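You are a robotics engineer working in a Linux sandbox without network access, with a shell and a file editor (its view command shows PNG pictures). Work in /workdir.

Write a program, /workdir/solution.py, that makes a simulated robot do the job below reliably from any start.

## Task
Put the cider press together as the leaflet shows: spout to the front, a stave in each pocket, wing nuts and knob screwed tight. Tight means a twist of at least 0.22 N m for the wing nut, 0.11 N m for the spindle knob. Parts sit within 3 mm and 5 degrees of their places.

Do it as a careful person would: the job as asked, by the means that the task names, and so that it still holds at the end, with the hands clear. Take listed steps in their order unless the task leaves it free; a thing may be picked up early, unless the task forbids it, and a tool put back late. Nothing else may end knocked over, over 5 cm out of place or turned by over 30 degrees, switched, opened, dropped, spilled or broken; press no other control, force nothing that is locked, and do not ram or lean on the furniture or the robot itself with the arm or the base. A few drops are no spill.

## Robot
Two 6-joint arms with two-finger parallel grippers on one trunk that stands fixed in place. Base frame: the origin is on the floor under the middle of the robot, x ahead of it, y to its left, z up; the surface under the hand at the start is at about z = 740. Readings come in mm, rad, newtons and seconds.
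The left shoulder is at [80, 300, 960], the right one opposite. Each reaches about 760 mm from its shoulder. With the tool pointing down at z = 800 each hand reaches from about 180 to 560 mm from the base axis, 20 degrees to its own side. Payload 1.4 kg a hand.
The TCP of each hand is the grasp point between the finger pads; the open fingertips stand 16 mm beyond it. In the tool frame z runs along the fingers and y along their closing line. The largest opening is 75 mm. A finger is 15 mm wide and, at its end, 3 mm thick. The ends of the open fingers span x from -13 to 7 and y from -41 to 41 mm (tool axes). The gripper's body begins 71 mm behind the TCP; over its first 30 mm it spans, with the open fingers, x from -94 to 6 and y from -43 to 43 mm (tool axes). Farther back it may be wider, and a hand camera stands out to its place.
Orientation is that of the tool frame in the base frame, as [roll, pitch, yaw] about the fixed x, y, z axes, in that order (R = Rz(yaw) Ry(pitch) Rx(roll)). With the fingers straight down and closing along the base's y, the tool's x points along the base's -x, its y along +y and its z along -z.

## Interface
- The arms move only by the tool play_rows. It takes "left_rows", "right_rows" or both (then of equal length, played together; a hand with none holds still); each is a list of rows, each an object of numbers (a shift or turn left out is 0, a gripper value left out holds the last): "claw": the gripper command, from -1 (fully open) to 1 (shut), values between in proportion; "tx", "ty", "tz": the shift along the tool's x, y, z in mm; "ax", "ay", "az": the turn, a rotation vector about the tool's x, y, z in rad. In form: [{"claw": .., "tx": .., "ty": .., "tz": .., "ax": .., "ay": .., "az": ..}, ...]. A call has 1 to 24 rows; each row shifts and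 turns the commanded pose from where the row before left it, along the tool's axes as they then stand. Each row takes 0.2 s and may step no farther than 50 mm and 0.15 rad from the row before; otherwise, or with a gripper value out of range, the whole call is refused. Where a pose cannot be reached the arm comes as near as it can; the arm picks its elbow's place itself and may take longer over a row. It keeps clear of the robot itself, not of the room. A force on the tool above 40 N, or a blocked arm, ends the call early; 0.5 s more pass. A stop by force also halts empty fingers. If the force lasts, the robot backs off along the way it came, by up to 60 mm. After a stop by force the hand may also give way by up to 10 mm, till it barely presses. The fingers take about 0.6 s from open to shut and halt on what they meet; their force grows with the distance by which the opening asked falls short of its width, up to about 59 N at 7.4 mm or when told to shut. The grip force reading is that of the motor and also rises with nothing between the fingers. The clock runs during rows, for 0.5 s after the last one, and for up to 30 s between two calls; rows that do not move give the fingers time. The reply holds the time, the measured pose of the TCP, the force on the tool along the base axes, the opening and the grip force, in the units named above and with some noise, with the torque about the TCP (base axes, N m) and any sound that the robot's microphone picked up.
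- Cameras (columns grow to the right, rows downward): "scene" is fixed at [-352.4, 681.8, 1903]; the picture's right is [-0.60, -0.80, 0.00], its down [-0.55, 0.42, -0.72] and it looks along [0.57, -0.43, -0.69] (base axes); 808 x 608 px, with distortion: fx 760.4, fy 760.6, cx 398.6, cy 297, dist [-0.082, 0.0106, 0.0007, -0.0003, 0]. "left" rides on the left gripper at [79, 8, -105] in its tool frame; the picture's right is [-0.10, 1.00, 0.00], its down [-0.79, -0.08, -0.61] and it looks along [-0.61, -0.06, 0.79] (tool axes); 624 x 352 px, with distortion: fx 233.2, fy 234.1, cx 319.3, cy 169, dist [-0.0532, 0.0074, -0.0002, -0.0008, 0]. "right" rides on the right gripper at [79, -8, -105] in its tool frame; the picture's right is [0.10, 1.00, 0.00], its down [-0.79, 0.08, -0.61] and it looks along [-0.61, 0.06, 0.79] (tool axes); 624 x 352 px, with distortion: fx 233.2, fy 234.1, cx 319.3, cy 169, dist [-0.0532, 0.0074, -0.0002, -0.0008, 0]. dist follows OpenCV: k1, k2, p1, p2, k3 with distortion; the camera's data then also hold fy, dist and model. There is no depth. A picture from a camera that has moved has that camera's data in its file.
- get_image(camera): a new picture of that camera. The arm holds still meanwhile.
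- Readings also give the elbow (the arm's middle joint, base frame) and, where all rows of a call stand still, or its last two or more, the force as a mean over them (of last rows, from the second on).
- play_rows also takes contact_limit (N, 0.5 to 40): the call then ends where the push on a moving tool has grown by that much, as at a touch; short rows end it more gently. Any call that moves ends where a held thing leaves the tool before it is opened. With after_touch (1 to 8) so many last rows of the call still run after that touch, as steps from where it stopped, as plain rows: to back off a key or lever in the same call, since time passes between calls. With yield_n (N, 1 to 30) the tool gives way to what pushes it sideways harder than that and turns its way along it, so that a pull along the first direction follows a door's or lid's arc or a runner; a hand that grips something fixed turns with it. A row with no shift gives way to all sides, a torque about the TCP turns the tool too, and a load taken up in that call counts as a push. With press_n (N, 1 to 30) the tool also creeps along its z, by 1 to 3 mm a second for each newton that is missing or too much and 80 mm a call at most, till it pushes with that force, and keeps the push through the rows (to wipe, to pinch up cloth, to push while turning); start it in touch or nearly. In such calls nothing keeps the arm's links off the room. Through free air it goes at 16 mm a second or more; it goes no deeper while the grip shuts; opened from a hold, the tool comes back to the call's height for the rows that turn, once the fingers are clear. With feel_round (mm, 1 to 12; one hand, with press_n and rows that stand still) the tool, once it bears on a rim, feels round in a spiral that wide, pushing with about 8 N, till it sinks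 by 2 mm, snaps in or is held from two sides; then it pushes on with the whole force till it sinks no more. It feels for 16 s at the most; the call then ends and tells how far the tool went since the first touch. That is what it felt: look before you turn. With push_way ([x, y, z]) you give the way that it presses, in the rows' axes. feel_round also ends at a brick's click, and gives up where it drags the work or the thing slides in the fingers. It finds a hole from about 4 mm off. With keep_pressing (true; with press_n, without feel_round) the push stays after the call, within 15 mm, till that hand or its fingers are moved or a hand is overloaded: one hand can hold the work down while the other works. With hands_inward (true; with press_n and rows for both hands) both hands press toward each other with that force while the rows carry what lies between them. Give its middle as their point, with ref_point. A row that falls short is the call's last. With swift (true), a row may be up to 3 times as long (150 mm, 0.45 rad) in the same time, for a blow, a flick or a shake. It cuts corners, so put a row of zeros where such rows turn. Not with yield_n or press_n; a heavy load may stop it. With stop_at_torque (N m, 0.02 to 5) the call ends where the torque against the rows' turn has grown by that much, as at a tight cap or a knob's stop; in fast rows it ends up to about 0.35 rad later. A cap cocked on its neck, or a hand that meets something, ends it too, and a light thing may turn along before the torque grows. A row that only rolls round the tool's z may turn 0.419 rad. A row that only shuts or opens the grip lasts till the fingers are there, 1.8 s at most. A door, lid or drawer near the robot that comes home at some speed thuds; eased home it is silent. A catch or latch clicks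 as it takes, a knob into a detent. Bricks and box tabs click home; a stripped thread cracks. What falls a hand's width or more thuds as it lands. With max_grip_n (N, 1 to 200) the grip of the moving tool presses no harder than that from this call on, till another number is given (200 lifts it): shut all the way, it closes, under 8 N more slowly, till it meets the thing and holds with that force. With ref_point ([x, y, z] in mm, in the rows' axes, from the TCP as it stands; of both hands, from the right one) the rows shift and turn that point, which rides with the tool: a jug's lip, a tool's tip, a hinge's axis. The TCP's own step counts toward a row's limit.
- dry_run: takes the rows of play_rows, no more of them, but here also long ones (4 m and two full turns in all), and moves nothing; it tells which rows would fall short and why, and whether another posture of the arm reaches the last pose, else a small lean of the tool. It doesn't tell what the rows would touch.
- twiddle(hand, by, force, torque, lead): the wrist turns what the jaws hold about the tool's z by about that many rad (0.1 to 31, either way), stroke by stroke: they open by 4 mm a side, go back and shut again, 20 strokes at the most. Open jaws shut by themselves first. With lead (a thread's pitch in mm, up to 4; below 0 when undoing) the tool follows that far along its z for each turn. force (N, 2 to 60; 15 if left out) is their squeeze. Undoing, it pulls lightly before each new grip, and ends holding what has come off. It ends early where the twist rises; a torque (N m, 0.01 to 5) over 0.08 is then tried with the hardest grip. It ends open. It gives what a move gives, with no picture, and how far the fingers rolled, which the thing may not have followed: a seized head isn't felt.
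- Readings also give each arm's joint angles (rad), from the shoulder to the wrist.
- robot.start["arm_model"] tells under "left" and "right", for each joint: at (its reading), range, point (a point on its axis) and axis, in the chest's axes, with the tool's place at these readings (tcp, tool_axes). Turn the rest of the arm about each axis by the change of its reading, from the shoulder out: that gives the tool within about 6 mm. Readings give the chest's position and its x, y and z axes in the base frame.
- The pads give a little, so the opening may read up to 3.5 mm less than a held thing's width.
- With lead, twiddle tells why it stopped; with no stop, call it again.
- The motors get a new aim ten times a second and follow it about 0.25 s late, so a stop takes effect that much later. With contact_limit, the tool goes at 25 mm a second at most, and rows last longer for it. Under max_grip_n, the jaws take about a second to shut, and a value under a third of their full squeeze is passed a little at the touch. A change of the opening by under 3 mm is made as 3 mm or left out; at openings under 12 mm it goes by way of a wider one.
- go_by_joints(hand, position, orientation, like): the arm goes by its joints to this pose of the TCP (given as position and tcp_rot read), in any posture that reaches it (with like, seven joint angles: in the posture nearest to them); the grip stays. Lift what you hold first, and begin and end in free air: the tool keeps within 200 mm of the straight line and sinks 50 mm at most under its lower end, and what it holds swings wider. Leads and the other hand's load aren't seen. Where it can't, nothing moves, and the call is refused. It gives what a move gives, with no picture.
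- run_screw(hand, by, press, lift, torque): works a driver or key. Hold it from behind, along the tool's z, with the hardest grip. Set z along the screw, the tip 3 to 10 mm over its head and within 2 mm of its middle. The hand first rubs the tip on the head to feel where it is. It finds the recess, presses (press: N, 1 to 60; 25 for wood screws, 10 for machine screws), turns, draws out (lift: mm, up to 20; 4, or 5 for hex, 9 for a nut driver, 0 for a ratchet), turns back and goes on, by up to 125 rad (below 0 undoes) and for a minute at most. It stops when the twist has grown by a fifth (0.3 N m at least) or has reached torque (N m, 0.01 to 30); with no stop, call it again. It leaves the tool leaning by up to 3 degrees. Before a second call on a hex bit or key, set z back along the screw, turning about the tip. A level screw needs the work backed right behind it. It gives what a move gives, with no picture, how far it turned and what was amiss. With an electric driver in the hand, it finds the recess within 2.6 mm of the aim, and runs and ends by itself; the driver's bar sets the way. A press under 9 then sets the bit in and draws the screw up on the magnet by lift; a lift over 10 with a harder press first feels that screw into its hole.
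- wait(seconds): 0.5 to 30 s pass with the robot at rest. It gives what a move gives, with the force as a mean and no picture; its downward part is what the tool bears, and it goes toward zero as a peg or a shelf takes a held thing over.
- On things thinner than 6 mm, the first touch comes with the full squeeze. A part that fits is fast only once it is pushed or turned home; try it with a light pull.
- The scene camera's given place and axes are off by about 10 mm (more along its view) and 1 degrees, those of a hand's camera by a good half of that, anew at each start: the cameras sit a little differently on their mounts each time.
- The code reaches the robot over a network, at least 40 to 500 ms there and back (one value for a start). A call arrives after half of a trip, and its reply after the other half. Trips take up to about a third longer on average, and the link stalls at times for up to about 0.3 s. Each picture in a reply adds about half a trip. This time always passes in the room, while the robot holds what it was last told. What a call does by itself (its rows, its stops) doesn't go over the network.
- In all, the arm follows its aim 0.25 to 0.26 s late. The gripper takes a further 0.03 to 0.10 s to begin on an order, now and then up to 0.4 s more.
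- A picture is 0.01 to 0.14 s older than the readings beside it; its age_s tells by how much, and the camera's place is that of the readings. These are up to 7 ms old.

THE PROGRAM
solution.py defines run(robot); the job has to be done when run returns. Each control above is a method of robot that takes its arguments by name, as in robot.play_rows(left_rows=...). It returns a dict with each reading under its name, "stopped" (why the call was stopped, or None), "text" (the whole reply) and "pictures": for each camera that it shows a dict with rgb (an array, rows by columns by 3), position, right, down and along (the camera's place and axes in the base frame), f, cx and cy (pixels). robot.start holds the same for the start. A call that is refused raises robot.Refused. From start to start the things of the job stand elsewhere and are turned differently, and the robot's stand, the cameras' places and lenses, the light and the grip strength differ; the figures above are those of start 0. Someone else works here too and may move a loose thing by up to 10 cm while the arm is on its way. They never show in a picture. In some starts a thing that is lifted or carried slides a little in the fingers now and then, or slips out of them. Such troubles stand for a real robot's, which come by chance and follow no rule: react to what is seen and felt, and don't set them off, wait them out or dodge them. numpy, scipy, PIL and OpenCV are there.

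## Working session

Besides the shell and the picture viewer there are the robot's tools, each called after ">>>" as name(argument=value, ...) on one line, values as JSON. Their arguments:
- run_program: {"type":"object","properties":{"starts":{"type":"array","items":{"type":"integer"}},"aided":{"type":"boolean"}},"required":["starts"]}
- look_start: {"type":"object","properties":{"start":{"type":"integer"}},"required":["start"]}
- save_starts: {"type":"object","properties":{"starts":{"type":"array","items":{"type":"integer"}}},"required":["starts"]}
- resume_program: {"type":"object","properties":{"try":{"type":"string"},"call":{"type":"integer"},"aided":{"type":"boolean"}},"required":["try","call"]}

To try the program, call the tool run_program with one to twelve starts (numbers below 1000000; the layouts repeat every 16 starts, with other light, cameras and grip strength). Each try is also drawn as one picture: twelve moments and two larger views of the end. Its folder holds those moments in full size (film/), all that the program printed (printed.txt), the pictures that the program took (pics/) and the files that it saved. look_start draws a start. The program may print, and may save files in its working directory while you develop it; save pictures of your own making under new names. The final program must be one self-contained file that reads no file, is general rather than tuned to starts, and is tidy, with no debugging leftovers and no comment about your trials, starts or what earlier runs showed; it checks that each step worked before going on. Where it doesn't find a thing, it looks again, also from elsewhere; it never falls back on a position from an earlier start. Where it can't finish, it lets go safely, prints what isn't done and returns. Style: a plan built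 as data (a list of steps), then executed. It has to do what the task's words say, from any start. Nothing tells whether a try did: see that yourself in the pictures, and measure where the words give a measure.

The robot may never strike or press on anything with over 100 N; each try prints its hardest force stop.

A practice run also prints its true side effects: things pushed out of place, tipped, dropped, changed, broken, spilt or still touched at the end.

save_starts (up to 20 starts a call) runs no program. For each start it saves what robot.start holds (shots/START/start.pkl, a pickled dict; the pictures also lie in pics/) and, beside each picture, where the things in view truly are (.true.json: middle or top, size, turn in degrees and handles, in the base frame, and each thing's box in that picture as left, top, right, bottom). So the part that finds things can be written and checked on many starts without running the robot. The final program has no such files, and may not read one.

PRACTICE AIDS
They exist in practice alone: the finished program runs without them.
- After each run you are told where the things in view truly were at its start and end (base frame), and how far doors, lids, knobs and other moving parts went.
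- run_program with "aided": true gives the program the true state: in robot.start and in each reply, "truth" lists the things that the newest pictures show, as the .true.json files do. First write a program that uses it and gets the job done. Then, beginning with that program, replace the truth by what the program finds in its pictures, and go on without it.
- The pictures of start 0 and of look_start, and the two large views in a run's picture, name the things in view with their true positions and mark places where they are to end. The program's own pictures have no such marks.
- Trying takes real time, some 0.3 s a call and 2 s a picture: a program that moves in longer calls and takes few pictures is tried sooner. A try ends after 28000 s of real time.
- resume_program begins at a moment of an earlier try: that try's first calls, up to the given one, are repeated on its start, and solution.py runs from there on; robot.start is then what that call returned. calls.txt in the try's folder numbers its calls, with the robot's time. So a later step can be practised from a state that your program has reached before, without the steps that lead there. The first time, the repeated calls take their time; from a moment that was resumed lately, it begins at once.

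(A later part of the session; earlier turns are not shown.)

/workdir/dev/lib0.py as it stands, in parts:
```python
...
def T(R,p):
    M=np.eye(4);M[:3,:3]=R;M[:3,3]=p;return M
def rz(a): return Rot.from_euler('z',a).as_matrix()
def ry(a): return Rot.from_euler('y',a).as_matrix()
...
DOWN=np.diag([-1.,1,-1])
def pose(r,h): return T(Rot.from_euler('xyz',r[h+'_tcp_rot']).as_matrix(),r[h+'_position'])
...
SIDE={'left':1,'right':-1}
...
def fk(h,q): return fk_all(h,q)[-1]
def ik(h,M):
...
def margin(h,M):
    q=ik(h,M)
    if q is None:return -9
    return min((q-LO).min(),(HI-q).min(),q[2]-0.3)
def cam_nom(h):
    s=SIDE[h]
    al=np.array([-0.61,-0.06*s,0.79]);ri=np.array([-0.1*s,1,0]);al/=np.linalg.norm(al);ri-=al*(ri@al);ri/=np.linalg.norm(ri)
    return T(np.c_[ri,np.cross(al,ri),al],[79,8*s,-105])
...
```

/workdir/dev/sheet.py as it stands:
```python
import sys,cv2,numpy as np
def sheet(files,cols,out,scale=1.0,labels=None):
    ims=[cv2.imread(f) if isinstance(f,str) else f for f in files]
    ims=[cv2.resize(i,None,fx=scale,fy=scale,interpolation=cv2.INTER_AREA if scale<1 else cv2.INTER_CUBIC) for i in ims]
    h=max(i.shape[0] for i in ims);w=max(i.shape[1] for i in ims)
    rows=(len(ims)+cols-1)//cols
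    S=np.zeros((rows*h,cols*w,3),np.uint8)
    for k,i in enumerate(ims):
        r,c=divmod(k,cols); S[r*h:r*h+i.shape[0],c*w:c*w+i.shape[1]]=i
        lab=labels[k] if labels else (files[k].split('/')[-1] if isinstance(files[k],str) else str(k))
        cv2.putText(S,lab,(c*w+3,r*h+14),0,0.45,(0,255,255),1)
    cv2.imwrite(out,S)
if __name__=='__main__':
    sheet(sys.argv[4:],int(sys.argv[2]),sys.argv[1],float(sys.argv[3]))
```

View /workdir/view/a.png

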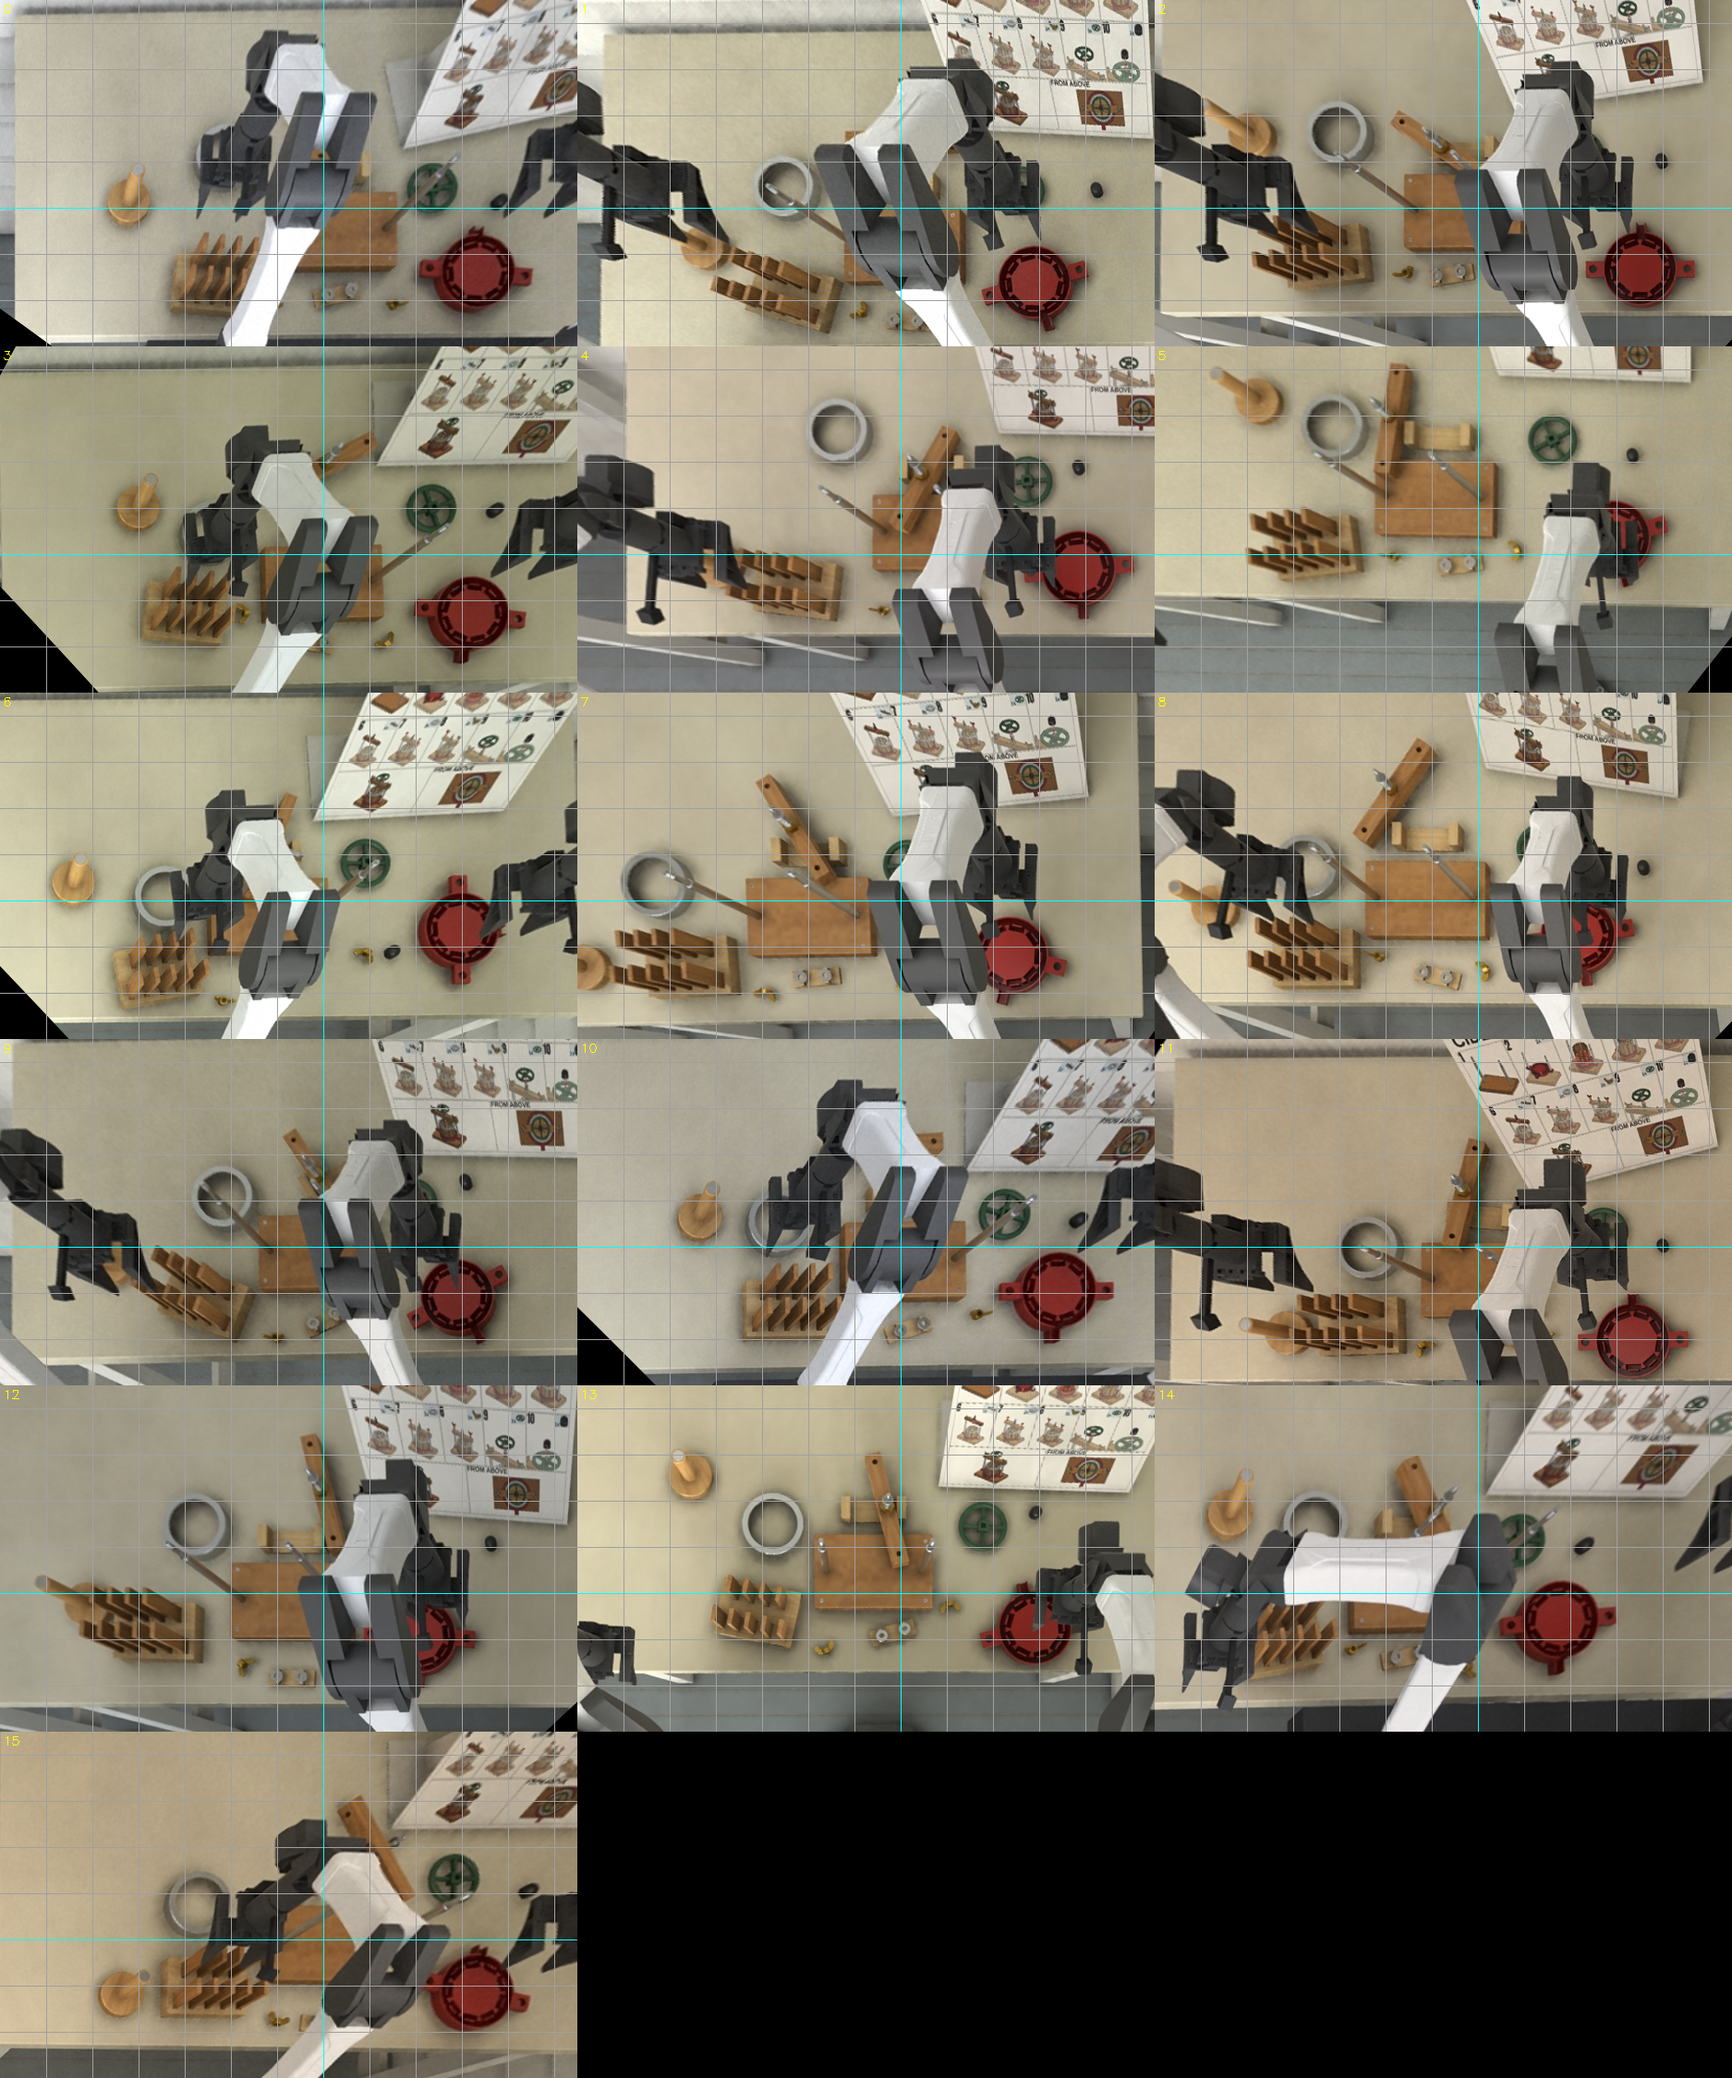

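```bash
cd /workdir; cat >> dev/lib0.py <<'E'

def tool(p,head=0,tilt=0): return T(rz(np.radians(head))@ry(-np.radians(tilt))@DOWN,p)
def row(A,B):
    D=np.linalg.inv(A)@B;w=Rot.from_matrix(D[:3,:3]).as_rotvec()
    return dict(zip(('tx','ty','tz','ax','ay','az'),map(float,np.r_[D[:3,3],w])))
class Bot:
    def __init__(s,robot):
        s.robot=robot;s.r=robot.start;s.cmd={h:pose(s.r,h) for h in SIDE};s.log=[]
    def play(s,h,Ms,**k):
        rows=[];A=s.cmd[h]
        for B in Ms: rows.append(row(A,B));A=B
        for i in range(0,len(rows),24):
            s.r=s.robot.play_rows(**{h+'_rows':rows[i:i+24]},**k)
            if s.r['stopped'] or 'out of reach' in s.r['text']:
                print('STOP',s.r['text']);s.cmd[h]=pose(s.r,h);return False
        s.cmd[h]=A;return True
    def go(s,h,B,**k):
        a,b=ik(h,s.cmd[h]),ik(h,B)
        if margin(h,B)<0: print('unreachable',h,B[:3,3],b);return False
        for n in range(1,200):
            Ms=[fk(h,a+(b-a)*i/n) for i in range(n+1)]
            v=np.array([list(row(Ms[i],Ms[i+1]).values()) for i in range(n)])
            if np.linalg.norm(v[:,:3],axis=1).max()<45 and np.linalg.norm(v[:,3:],axis=1).max()<0.14:break
        return s.play(h,Ms[1:]+[Ms[-1]],**k)
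    def claw(s,h,c,**k):
        s.r=s.robot.play_rows(**{h+'_rows':[dict(claw=c)]},**k)
    def snap(s,cam,tag=''):
        g=s.robot.get_image(camera=cam)
        s.log.append(dict(cam=cam,tag=tag,pic=g['pictures'][cam],r={k:v for k,v in s.r.items() if k not in('pictures',)},cmd=dict(s.cmd),truth=g.get('truth')))
    def save(s): pickle.dump(s.log,open('log.pkl','wb'))
def view_pose(h,target,dist,head,tilt,up=12):
    M=tool([0,0,0],head,tilt);C=M@cam_nom(h)
    d=C[:3,:3]@[0,-np.sin(np.radians(up)),np.cos(np.radians(up))]
    M[:3,3]=np.array(target)-dist*d-C[:3,3];return M
E
cat > solution.py <<'E'
import sys
sys.path.insert(0,'/workdir/dev')
from lib0 import *
def run(robot):
    b=Bot(robot)
    def views(h,tag,target,specs,zmin):
        for dist,head,tilt in specs:
            M=view_pose(h,target,dist,head,tilt)
            while M[2,3]<zmin:
                dist+=3;M=view_pose(h,target,dist,head,tilt)
            if b.go(h,M): b.snap(h,tag);print(tag,dist,head,tilt,M[:3,3].round(),(pose(b.r,h)[:3,3]-M[:3,3]).round(1))
    b.go('left',tool([250,550,1000],40,10));b.go('right',tool([250,-550,1000],-40,10));b.snap('scene')
    h='right'
    views(h,'pan',[365,-324,752],[(200,0,-20),(200,0,0),(200,60,0),(200,-60,0),(200,0,25),(230,-45,30),(230,45,30),(200,110,-10),(200,-110,-10)],805)
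    b.go(h,tool([450,-330,900],0,10))
    views(h,'wheel',[548,-225,746],[(150,0,0),(140,0,20),(150,45,10),(150,-30,10),(160,0,35)],790)
    views(h,'knob',[555,-385,752],[(130,0,0),(130,0,20),(140,-30,35),(140,-60,10)],790)
    b.go(h,tool([380,-250,900],0,10))
    views(h,'nut',[350,-170,750],[(130,0,0),(130,30,20),(130,60,30),(130,90,10),(130,0,-20),(130,-30,10)],790)
    views(h,'washer',[307,-19,752],[(130,45,0),(130,70,20),(130,90,30),(130,110,0),(130,60,-20)],790)
    b.go(h,tool([300,-150,950],30,20))
    views(h,'post',[470,-105,930],[(200,30,30),(180,30,50),(180,0,55),(180,60,50)],940)
    b.go(h,tool([330,-200,1020],30,20))
    views(h,'base',[470,0,760],[(330,40,0),(330,40,10),(360,20,15),(330,60,15)],930)
    b.go(h,tool([250,-550,1000],-40,10))
    h='left'
    views(h,'rack',[343,252,790],[(220,0,0),(220,0,-20),(230,-50,0),(230,50,0),(230,-90,10),(260,0,15)],890)
    views(h,'hoop',[534,262,750],[(200,0,0),(200,-30,10),(200,30,10)],880)
    b.go(h,tool([480,400,900],0,10))
    views(h,'hoop',[534,262,750],[(180,-60,20),(180,-70,10)],800)
    b.go(h,tool([480,400,900],0,10))
    views(h,'plate',[549,430,790],[(200,0,10),(200,20,30),(200,-20,30),(200,30,10)],875)
    b.go(h,tool([520,280,950],0,30))
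    views(h,'yoke',[673,54,791],[(230,-30,25),(200,-40,30),(200,-60,30),(200,-30,40),(250,-75,30)],850)
    b.go(h,tool([450,300,980],0,30))
    views(h,'base',[470,0,760],[(330,-40,0),(330,-40,10),(360,-20,15),(330,-70,15)],930)
    b.save()
E
```

```text
(no output)
```

>>> run_program(starts=[10])

```text
start 10: the program ran to its end; ended at 169 s after 113 calls; force stops 3, the hardest at 46 N; side effects: none; picture: runs/004_start10/film.png
truly, at the start (base frame, mm): juice pan middle [365.0, -324.0, 752.0], turned -90.0 degrees; oak stave middle [314.0, 321.0, 796.0], turned -90.0 degrees; oak stave middle [314.0, 287.0, 796.0], turned -90.0 degrees; oak stave middle [314.0, 253.0, 796.0], turned -90.0 degrees; oak stave middle [314.0, 219.0, 796.0], turned -90.0 degrees; oak stave middle [313.0, 185.0, 796.0], turned -90.0 degrees; oak stave middle [380.0, 303.0, 796.0], turned -90.0 degrees; oak stave middle [380.0, 269.0, 796.0], turned -90.0 degrees; oak stave middle [380.0, 235.0, 796.0], turned -90.0 degrees; oak stave middle [380.0, 201.0, 796.0], turned -90.0 degrees; basket hoop middle [534.0, 262.0, 750.0], turned -96.0 degrees; pressing plate middle [549.0, 430.0, 790.0], turned 133.0 degrees; press yoke middle [673.0, 54.0, 791.0], turned 93.0 degrees; post washer middle [300.0, 6.0, 755.0], turned -74.0 degrees; post washer middle [314.0, -44.0, 755.0], turned -74.0 degrees; hand wheel middle [548.0, -225.0, 746.0], turned -107.0 degrees
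truly, at the end (base frame, mm): juice pan middle [365.0, -324.0, 752.0], turned -90.0 degrees; oak stave middle [314.0, 321.0, 796.0], turned -90.0 degrees; oak stave middle [314.0, 287.0, 796.0], turned -90.0 degrees; oak stave middle [314.0, 253.0, 796.0], turned -90.0 degrees; oak stave middle [314.0, 219.0, 796.0], turned -90.0 degrees; oak stave middle [313.0, 185.0, 796.0], turned -90.0 degrees; oak stave middle [380.0, 303.0, 796.0], turned -90.0 degrees; oak stave middle [380.0, 269.0, 796.0], turned -90.0 degrees; oak stave middle [380.0, 235.0, 796.0], turned -90.0 degrees; oak stave middle [380.0, 201.0, 796.0], turned -90.0 degrees; basket hoop middle [534.0, 262.0, 750.0], turned -96.0 degrees; pressing plate middle [549.0, 430.0, 790.0], turned 133.0 degrees; press yoke middle [673.0, 54.0, 791.0], turned 93.0 degrees; post washer middle [300.0, 6.0, 755.0], turned -74.0 degrees; post washer middle [314.0, -44.0, 755.0], turned -74.0 degrees; hand wheel middle [548.0, -225.0, 746.0], turned -107.0 degrees
t angles: [-0.913, 0.18, 0.0, 1.541, 1.25, 1.534, -0.213]
left_elbow: [100.9, 353.0, 1220.1]
right_position: [461.0, -210.5, 843.7]
right_tcp_rot: [-2.595, -0.023, -2.369]
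right_wrist_force: [1.0, -1.3, 0.2]
right_ft_torque: [-0.15, 0.03, 0.0]
right_grip_width: 64.8
right_grasp_force: 0.1
right_joint angles: [0.456, 0.648, 0.0, 1.627, 0.702, 2.093, -0.368]
right_elbow: [220.9, -220.9, 1171.0]
right joints allow a turn about the tool's z of: [2.443, -1.745]
the right wrist leant on something, up to 14 N
chest position: [0.0, -0.1, 960.0]
chest axes: [[1.0, 0.0001, 0.0], [-0.0001, 1.0, 0.0001], [0.0, -0.0001, 1.0]]
hardest press of base, trunk or arm so far: 44 N
stops so far: 6, the hardest at 46 N
stopped in row 4 (right hand): the arm was blocked (hand on something outside); the commanded pose is now the measured one
post 200 30 30 [ 432. -127.  991.] [-2.6  3.4 -0.7]
post 180 30 50 [ 433. -126.  967.] [-1.2  4.6 -2. ]
post 180 0 55 [ 424. -105.  964.] [-2.8  2.   1.4]
post 180 60 50 [ 448. -142.  967.] [-1.2  3.1 -1. ]
unreachable right [424.82798192 -45.70410137 952.08734944] None
base 330 40 10 [400. -67. 938.] [-3.4  2.2  3.3]
base 360 20 15 [349. -52. 952.] [-1.4  1.3  1.1]
base 333 60 15 [ 419. -101.  931.] [-20.1   6.3   7.4]
rack 229 0 0 [323. 254. 891.] [ 5.5  2.4 -3.3]
rack 229 0 -20 [359. 254. 892.] [ 2.3  2.4 -2.7]
rack 230 -50 0 [331. 269. 892.] [ 0.9  2.7 -2.5]
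rack 230 50 0 [328. 237. 892.] [ 0.6  2.9 -2.4]
rack 236 -90 10 [345. 294. 892.] [ 1.1  2.4 -3.6]
rack 260 0 15 [277. 255. 906.] [ 0.8  3.5 -2. ]
hoop 263 0 0 [499. 265. 882.] [ 0.5  1.9 -3.4]
hoop 272 -30 10 [482. 296. 881.] [-0.5  2.7 -5.1]
hoop 272 30 10 [478. 234. 881.] [ 0.   3.1 -3.3]
hoop 180 -60 20 [524. 278. 804.] [0.9 2.3 0.3]
hoop 180 -70 10 [531. 270. 806.] [ 1.   2.9 -0.4]
plate 218 0 10 [518. 431. 877.] [ 1.4  0.3 -2.2]
plate 245 20 30 [472. 404. 877.] [ 0.9  3.2 -4.9]
plate 245 -20 30 [473. 460. 877.] [ 0.3  0.8 -1.5]
plate 218 30 10 [521. 416. 877.] [2.2 2.3 0.5]
unreachable left [620.30509352  86.43306154 874.76981929] None
unreachable left [639.47625458  82.74319257 852.16993261] None
unreachable left [651.32873465  92.47556217 852.16993261] None
yoke 218 -30 40 [613.  90. 851.] [-2.8  1.3 -2.1]
unreachable left [653.38972701 137.18345579 880.32058261] None
unreachable left [424.82798192  45.70410137 952.08734944] None
base 330 -40 10 [400.  67. 938.] [ 4.7 12.4 -2.4]
base 360 -20 15 [349.  52. 952.] [ 3.6 -1.3 -1.9]
base 333 -70 15 [437. 109. 931.] [-3.7  2.6 -3.7]
```

```bash
cd /workdir; cat > dev/showlog.py <<'E'
import sys,pickle,cv2,numpy as np
sys.path.insert(0,'/workdir/dev')
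from sheet import sheet
L=pickle.load(open(sys.argv[1]+'/log.pkl','rb'))
tags=sys.argv[2].split(',')
idx=[i for i,e in enumerate(L) if e['tag'] in tags or str(i) in tags]
sheet([np.ascontiguousarray(L[i]['pic']['rgb'][::-1,::-1,::-1]) for i in idx],int(sys.argv[3]),'view/a.png',float(sys.argv[4]),[f"{i} {L[i]['tag']}" for i in idx])
E
python3 dev/showlog.py runs/004_start10 pan 3 1; cp view/a.png view/b.png;  python3 dev/showlog.py runs/004_start10 wheel,knob,nut,washer 3 1
```

```text
(no output)
```

View /workdir/view/b.png

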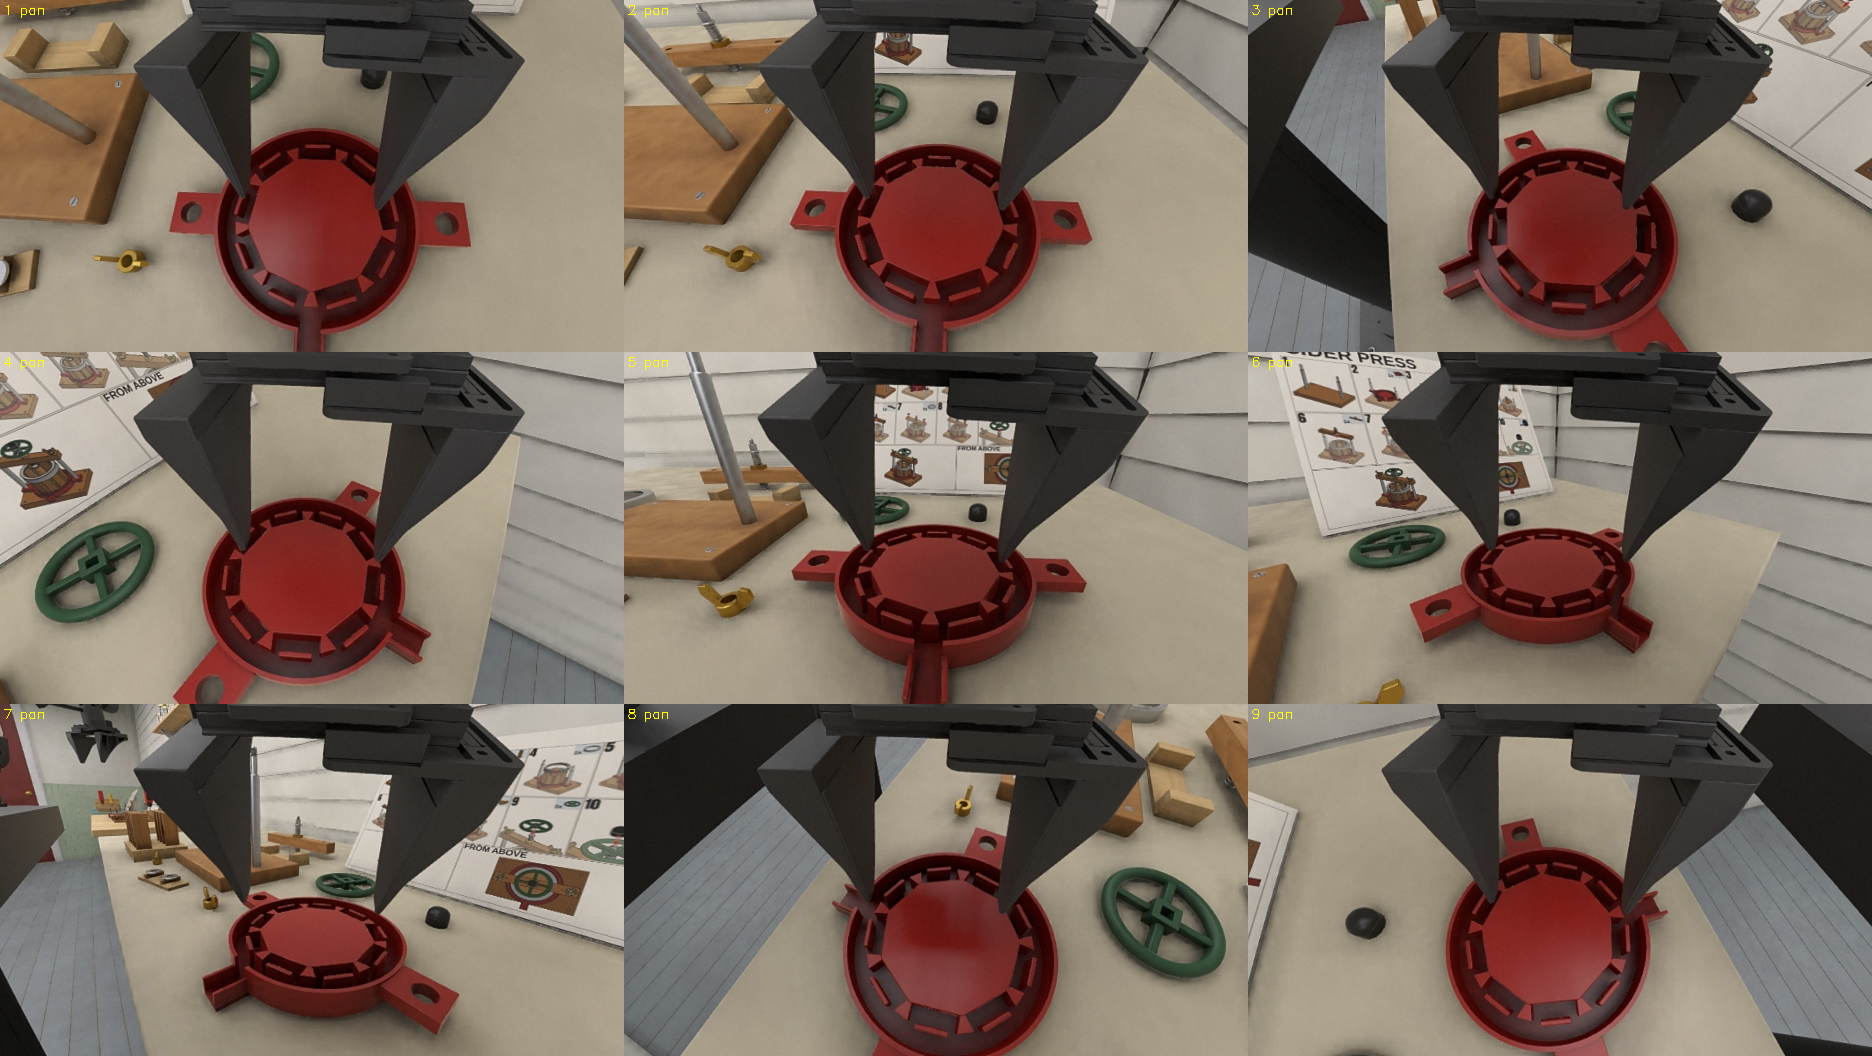

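View /workdir/view/a.png

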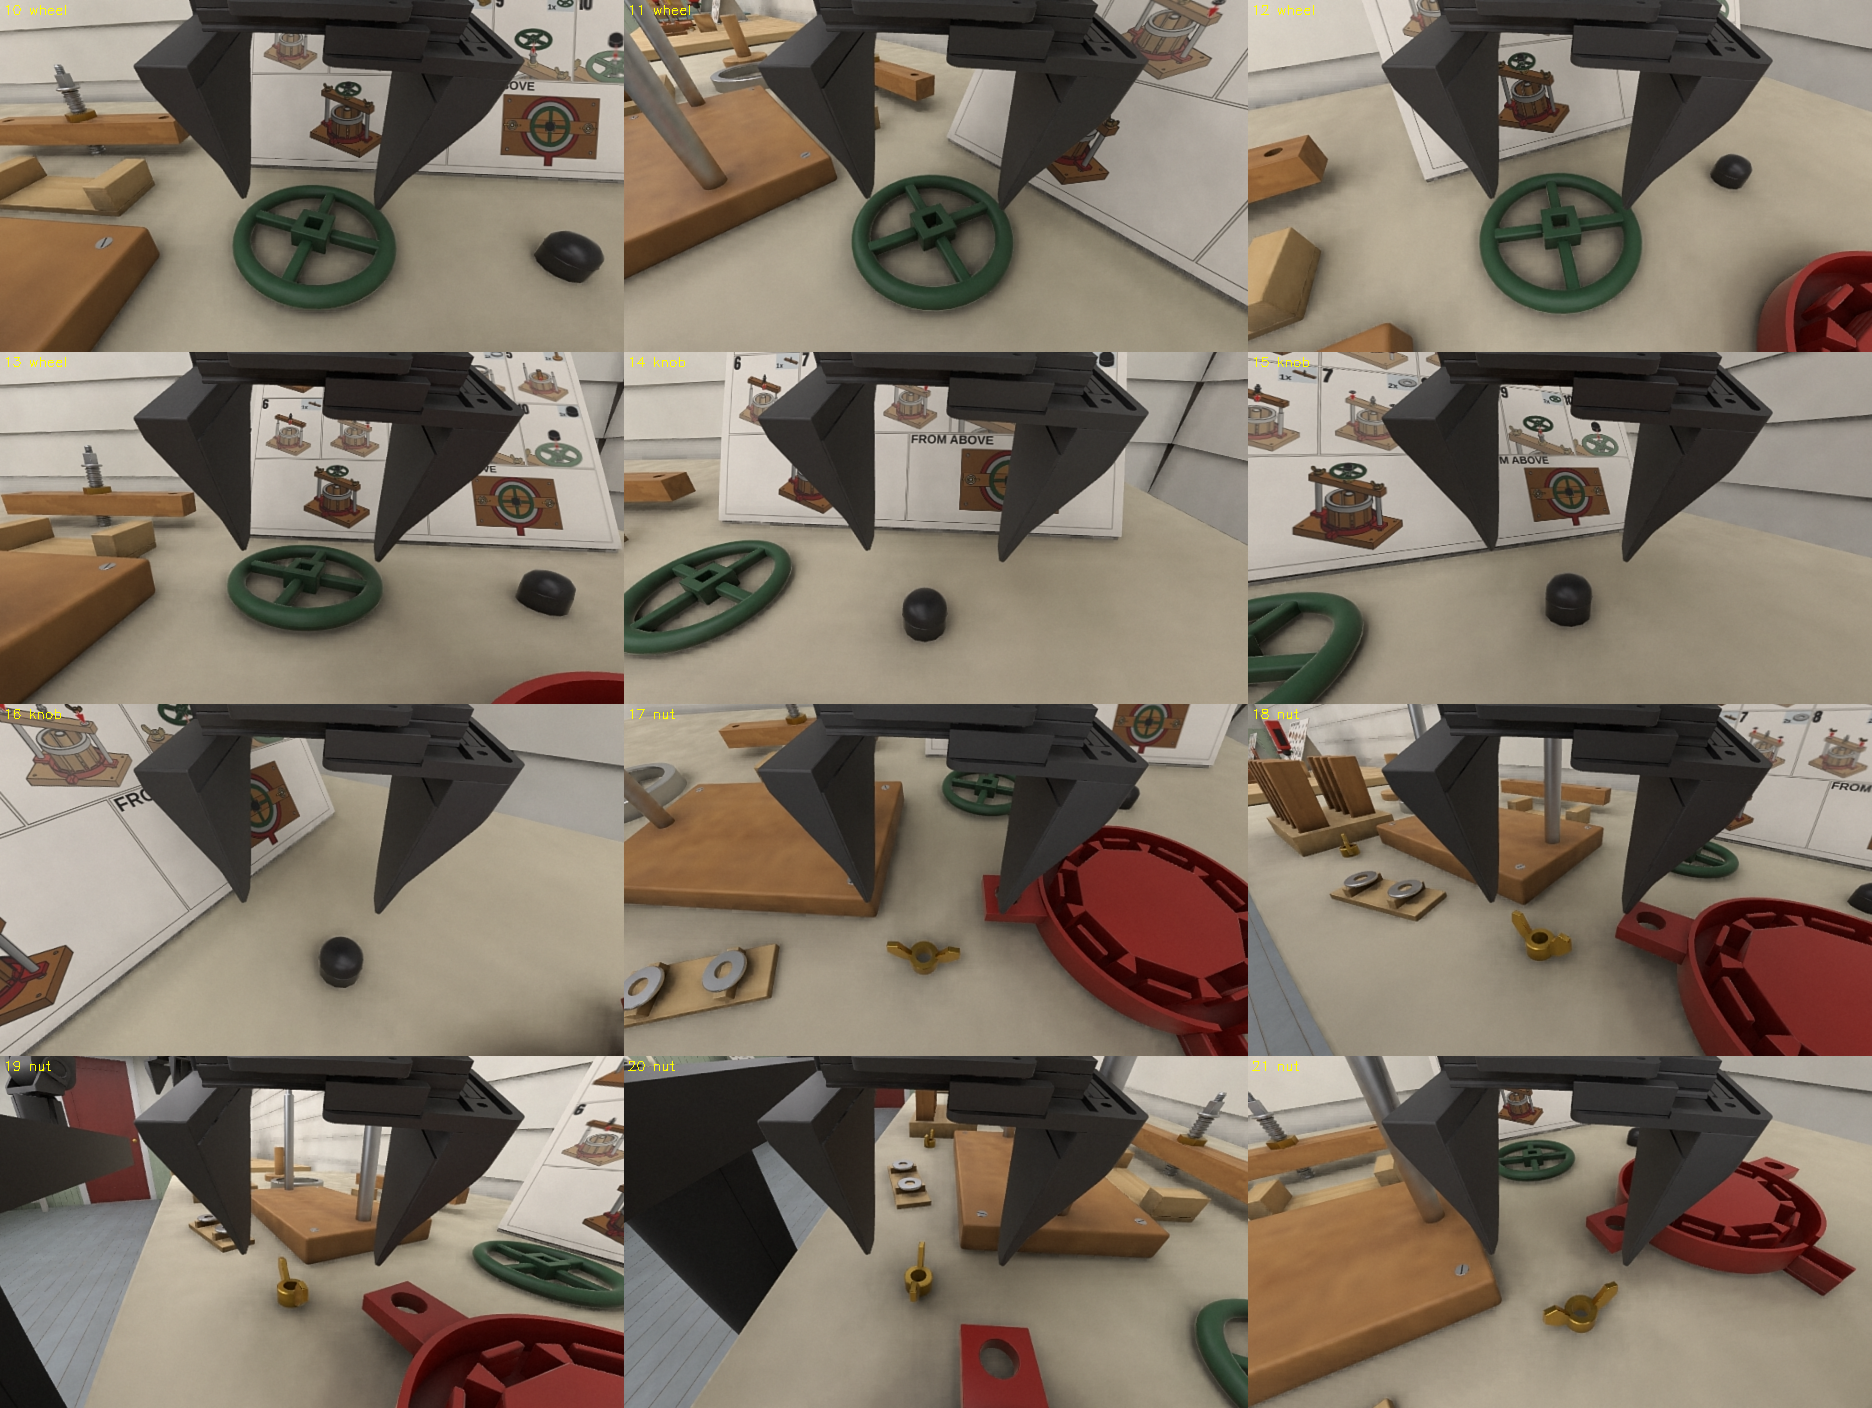

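```bash
cd /workdir; python3 dev/showlog.py runs/004_start10 washer,post,base,yoke 3 1; cp view/a.png view/b.png;  python3 dev/showlog.py runs/004_start10 rack,hoop,plate 3 1
```

```text
(no output)
```

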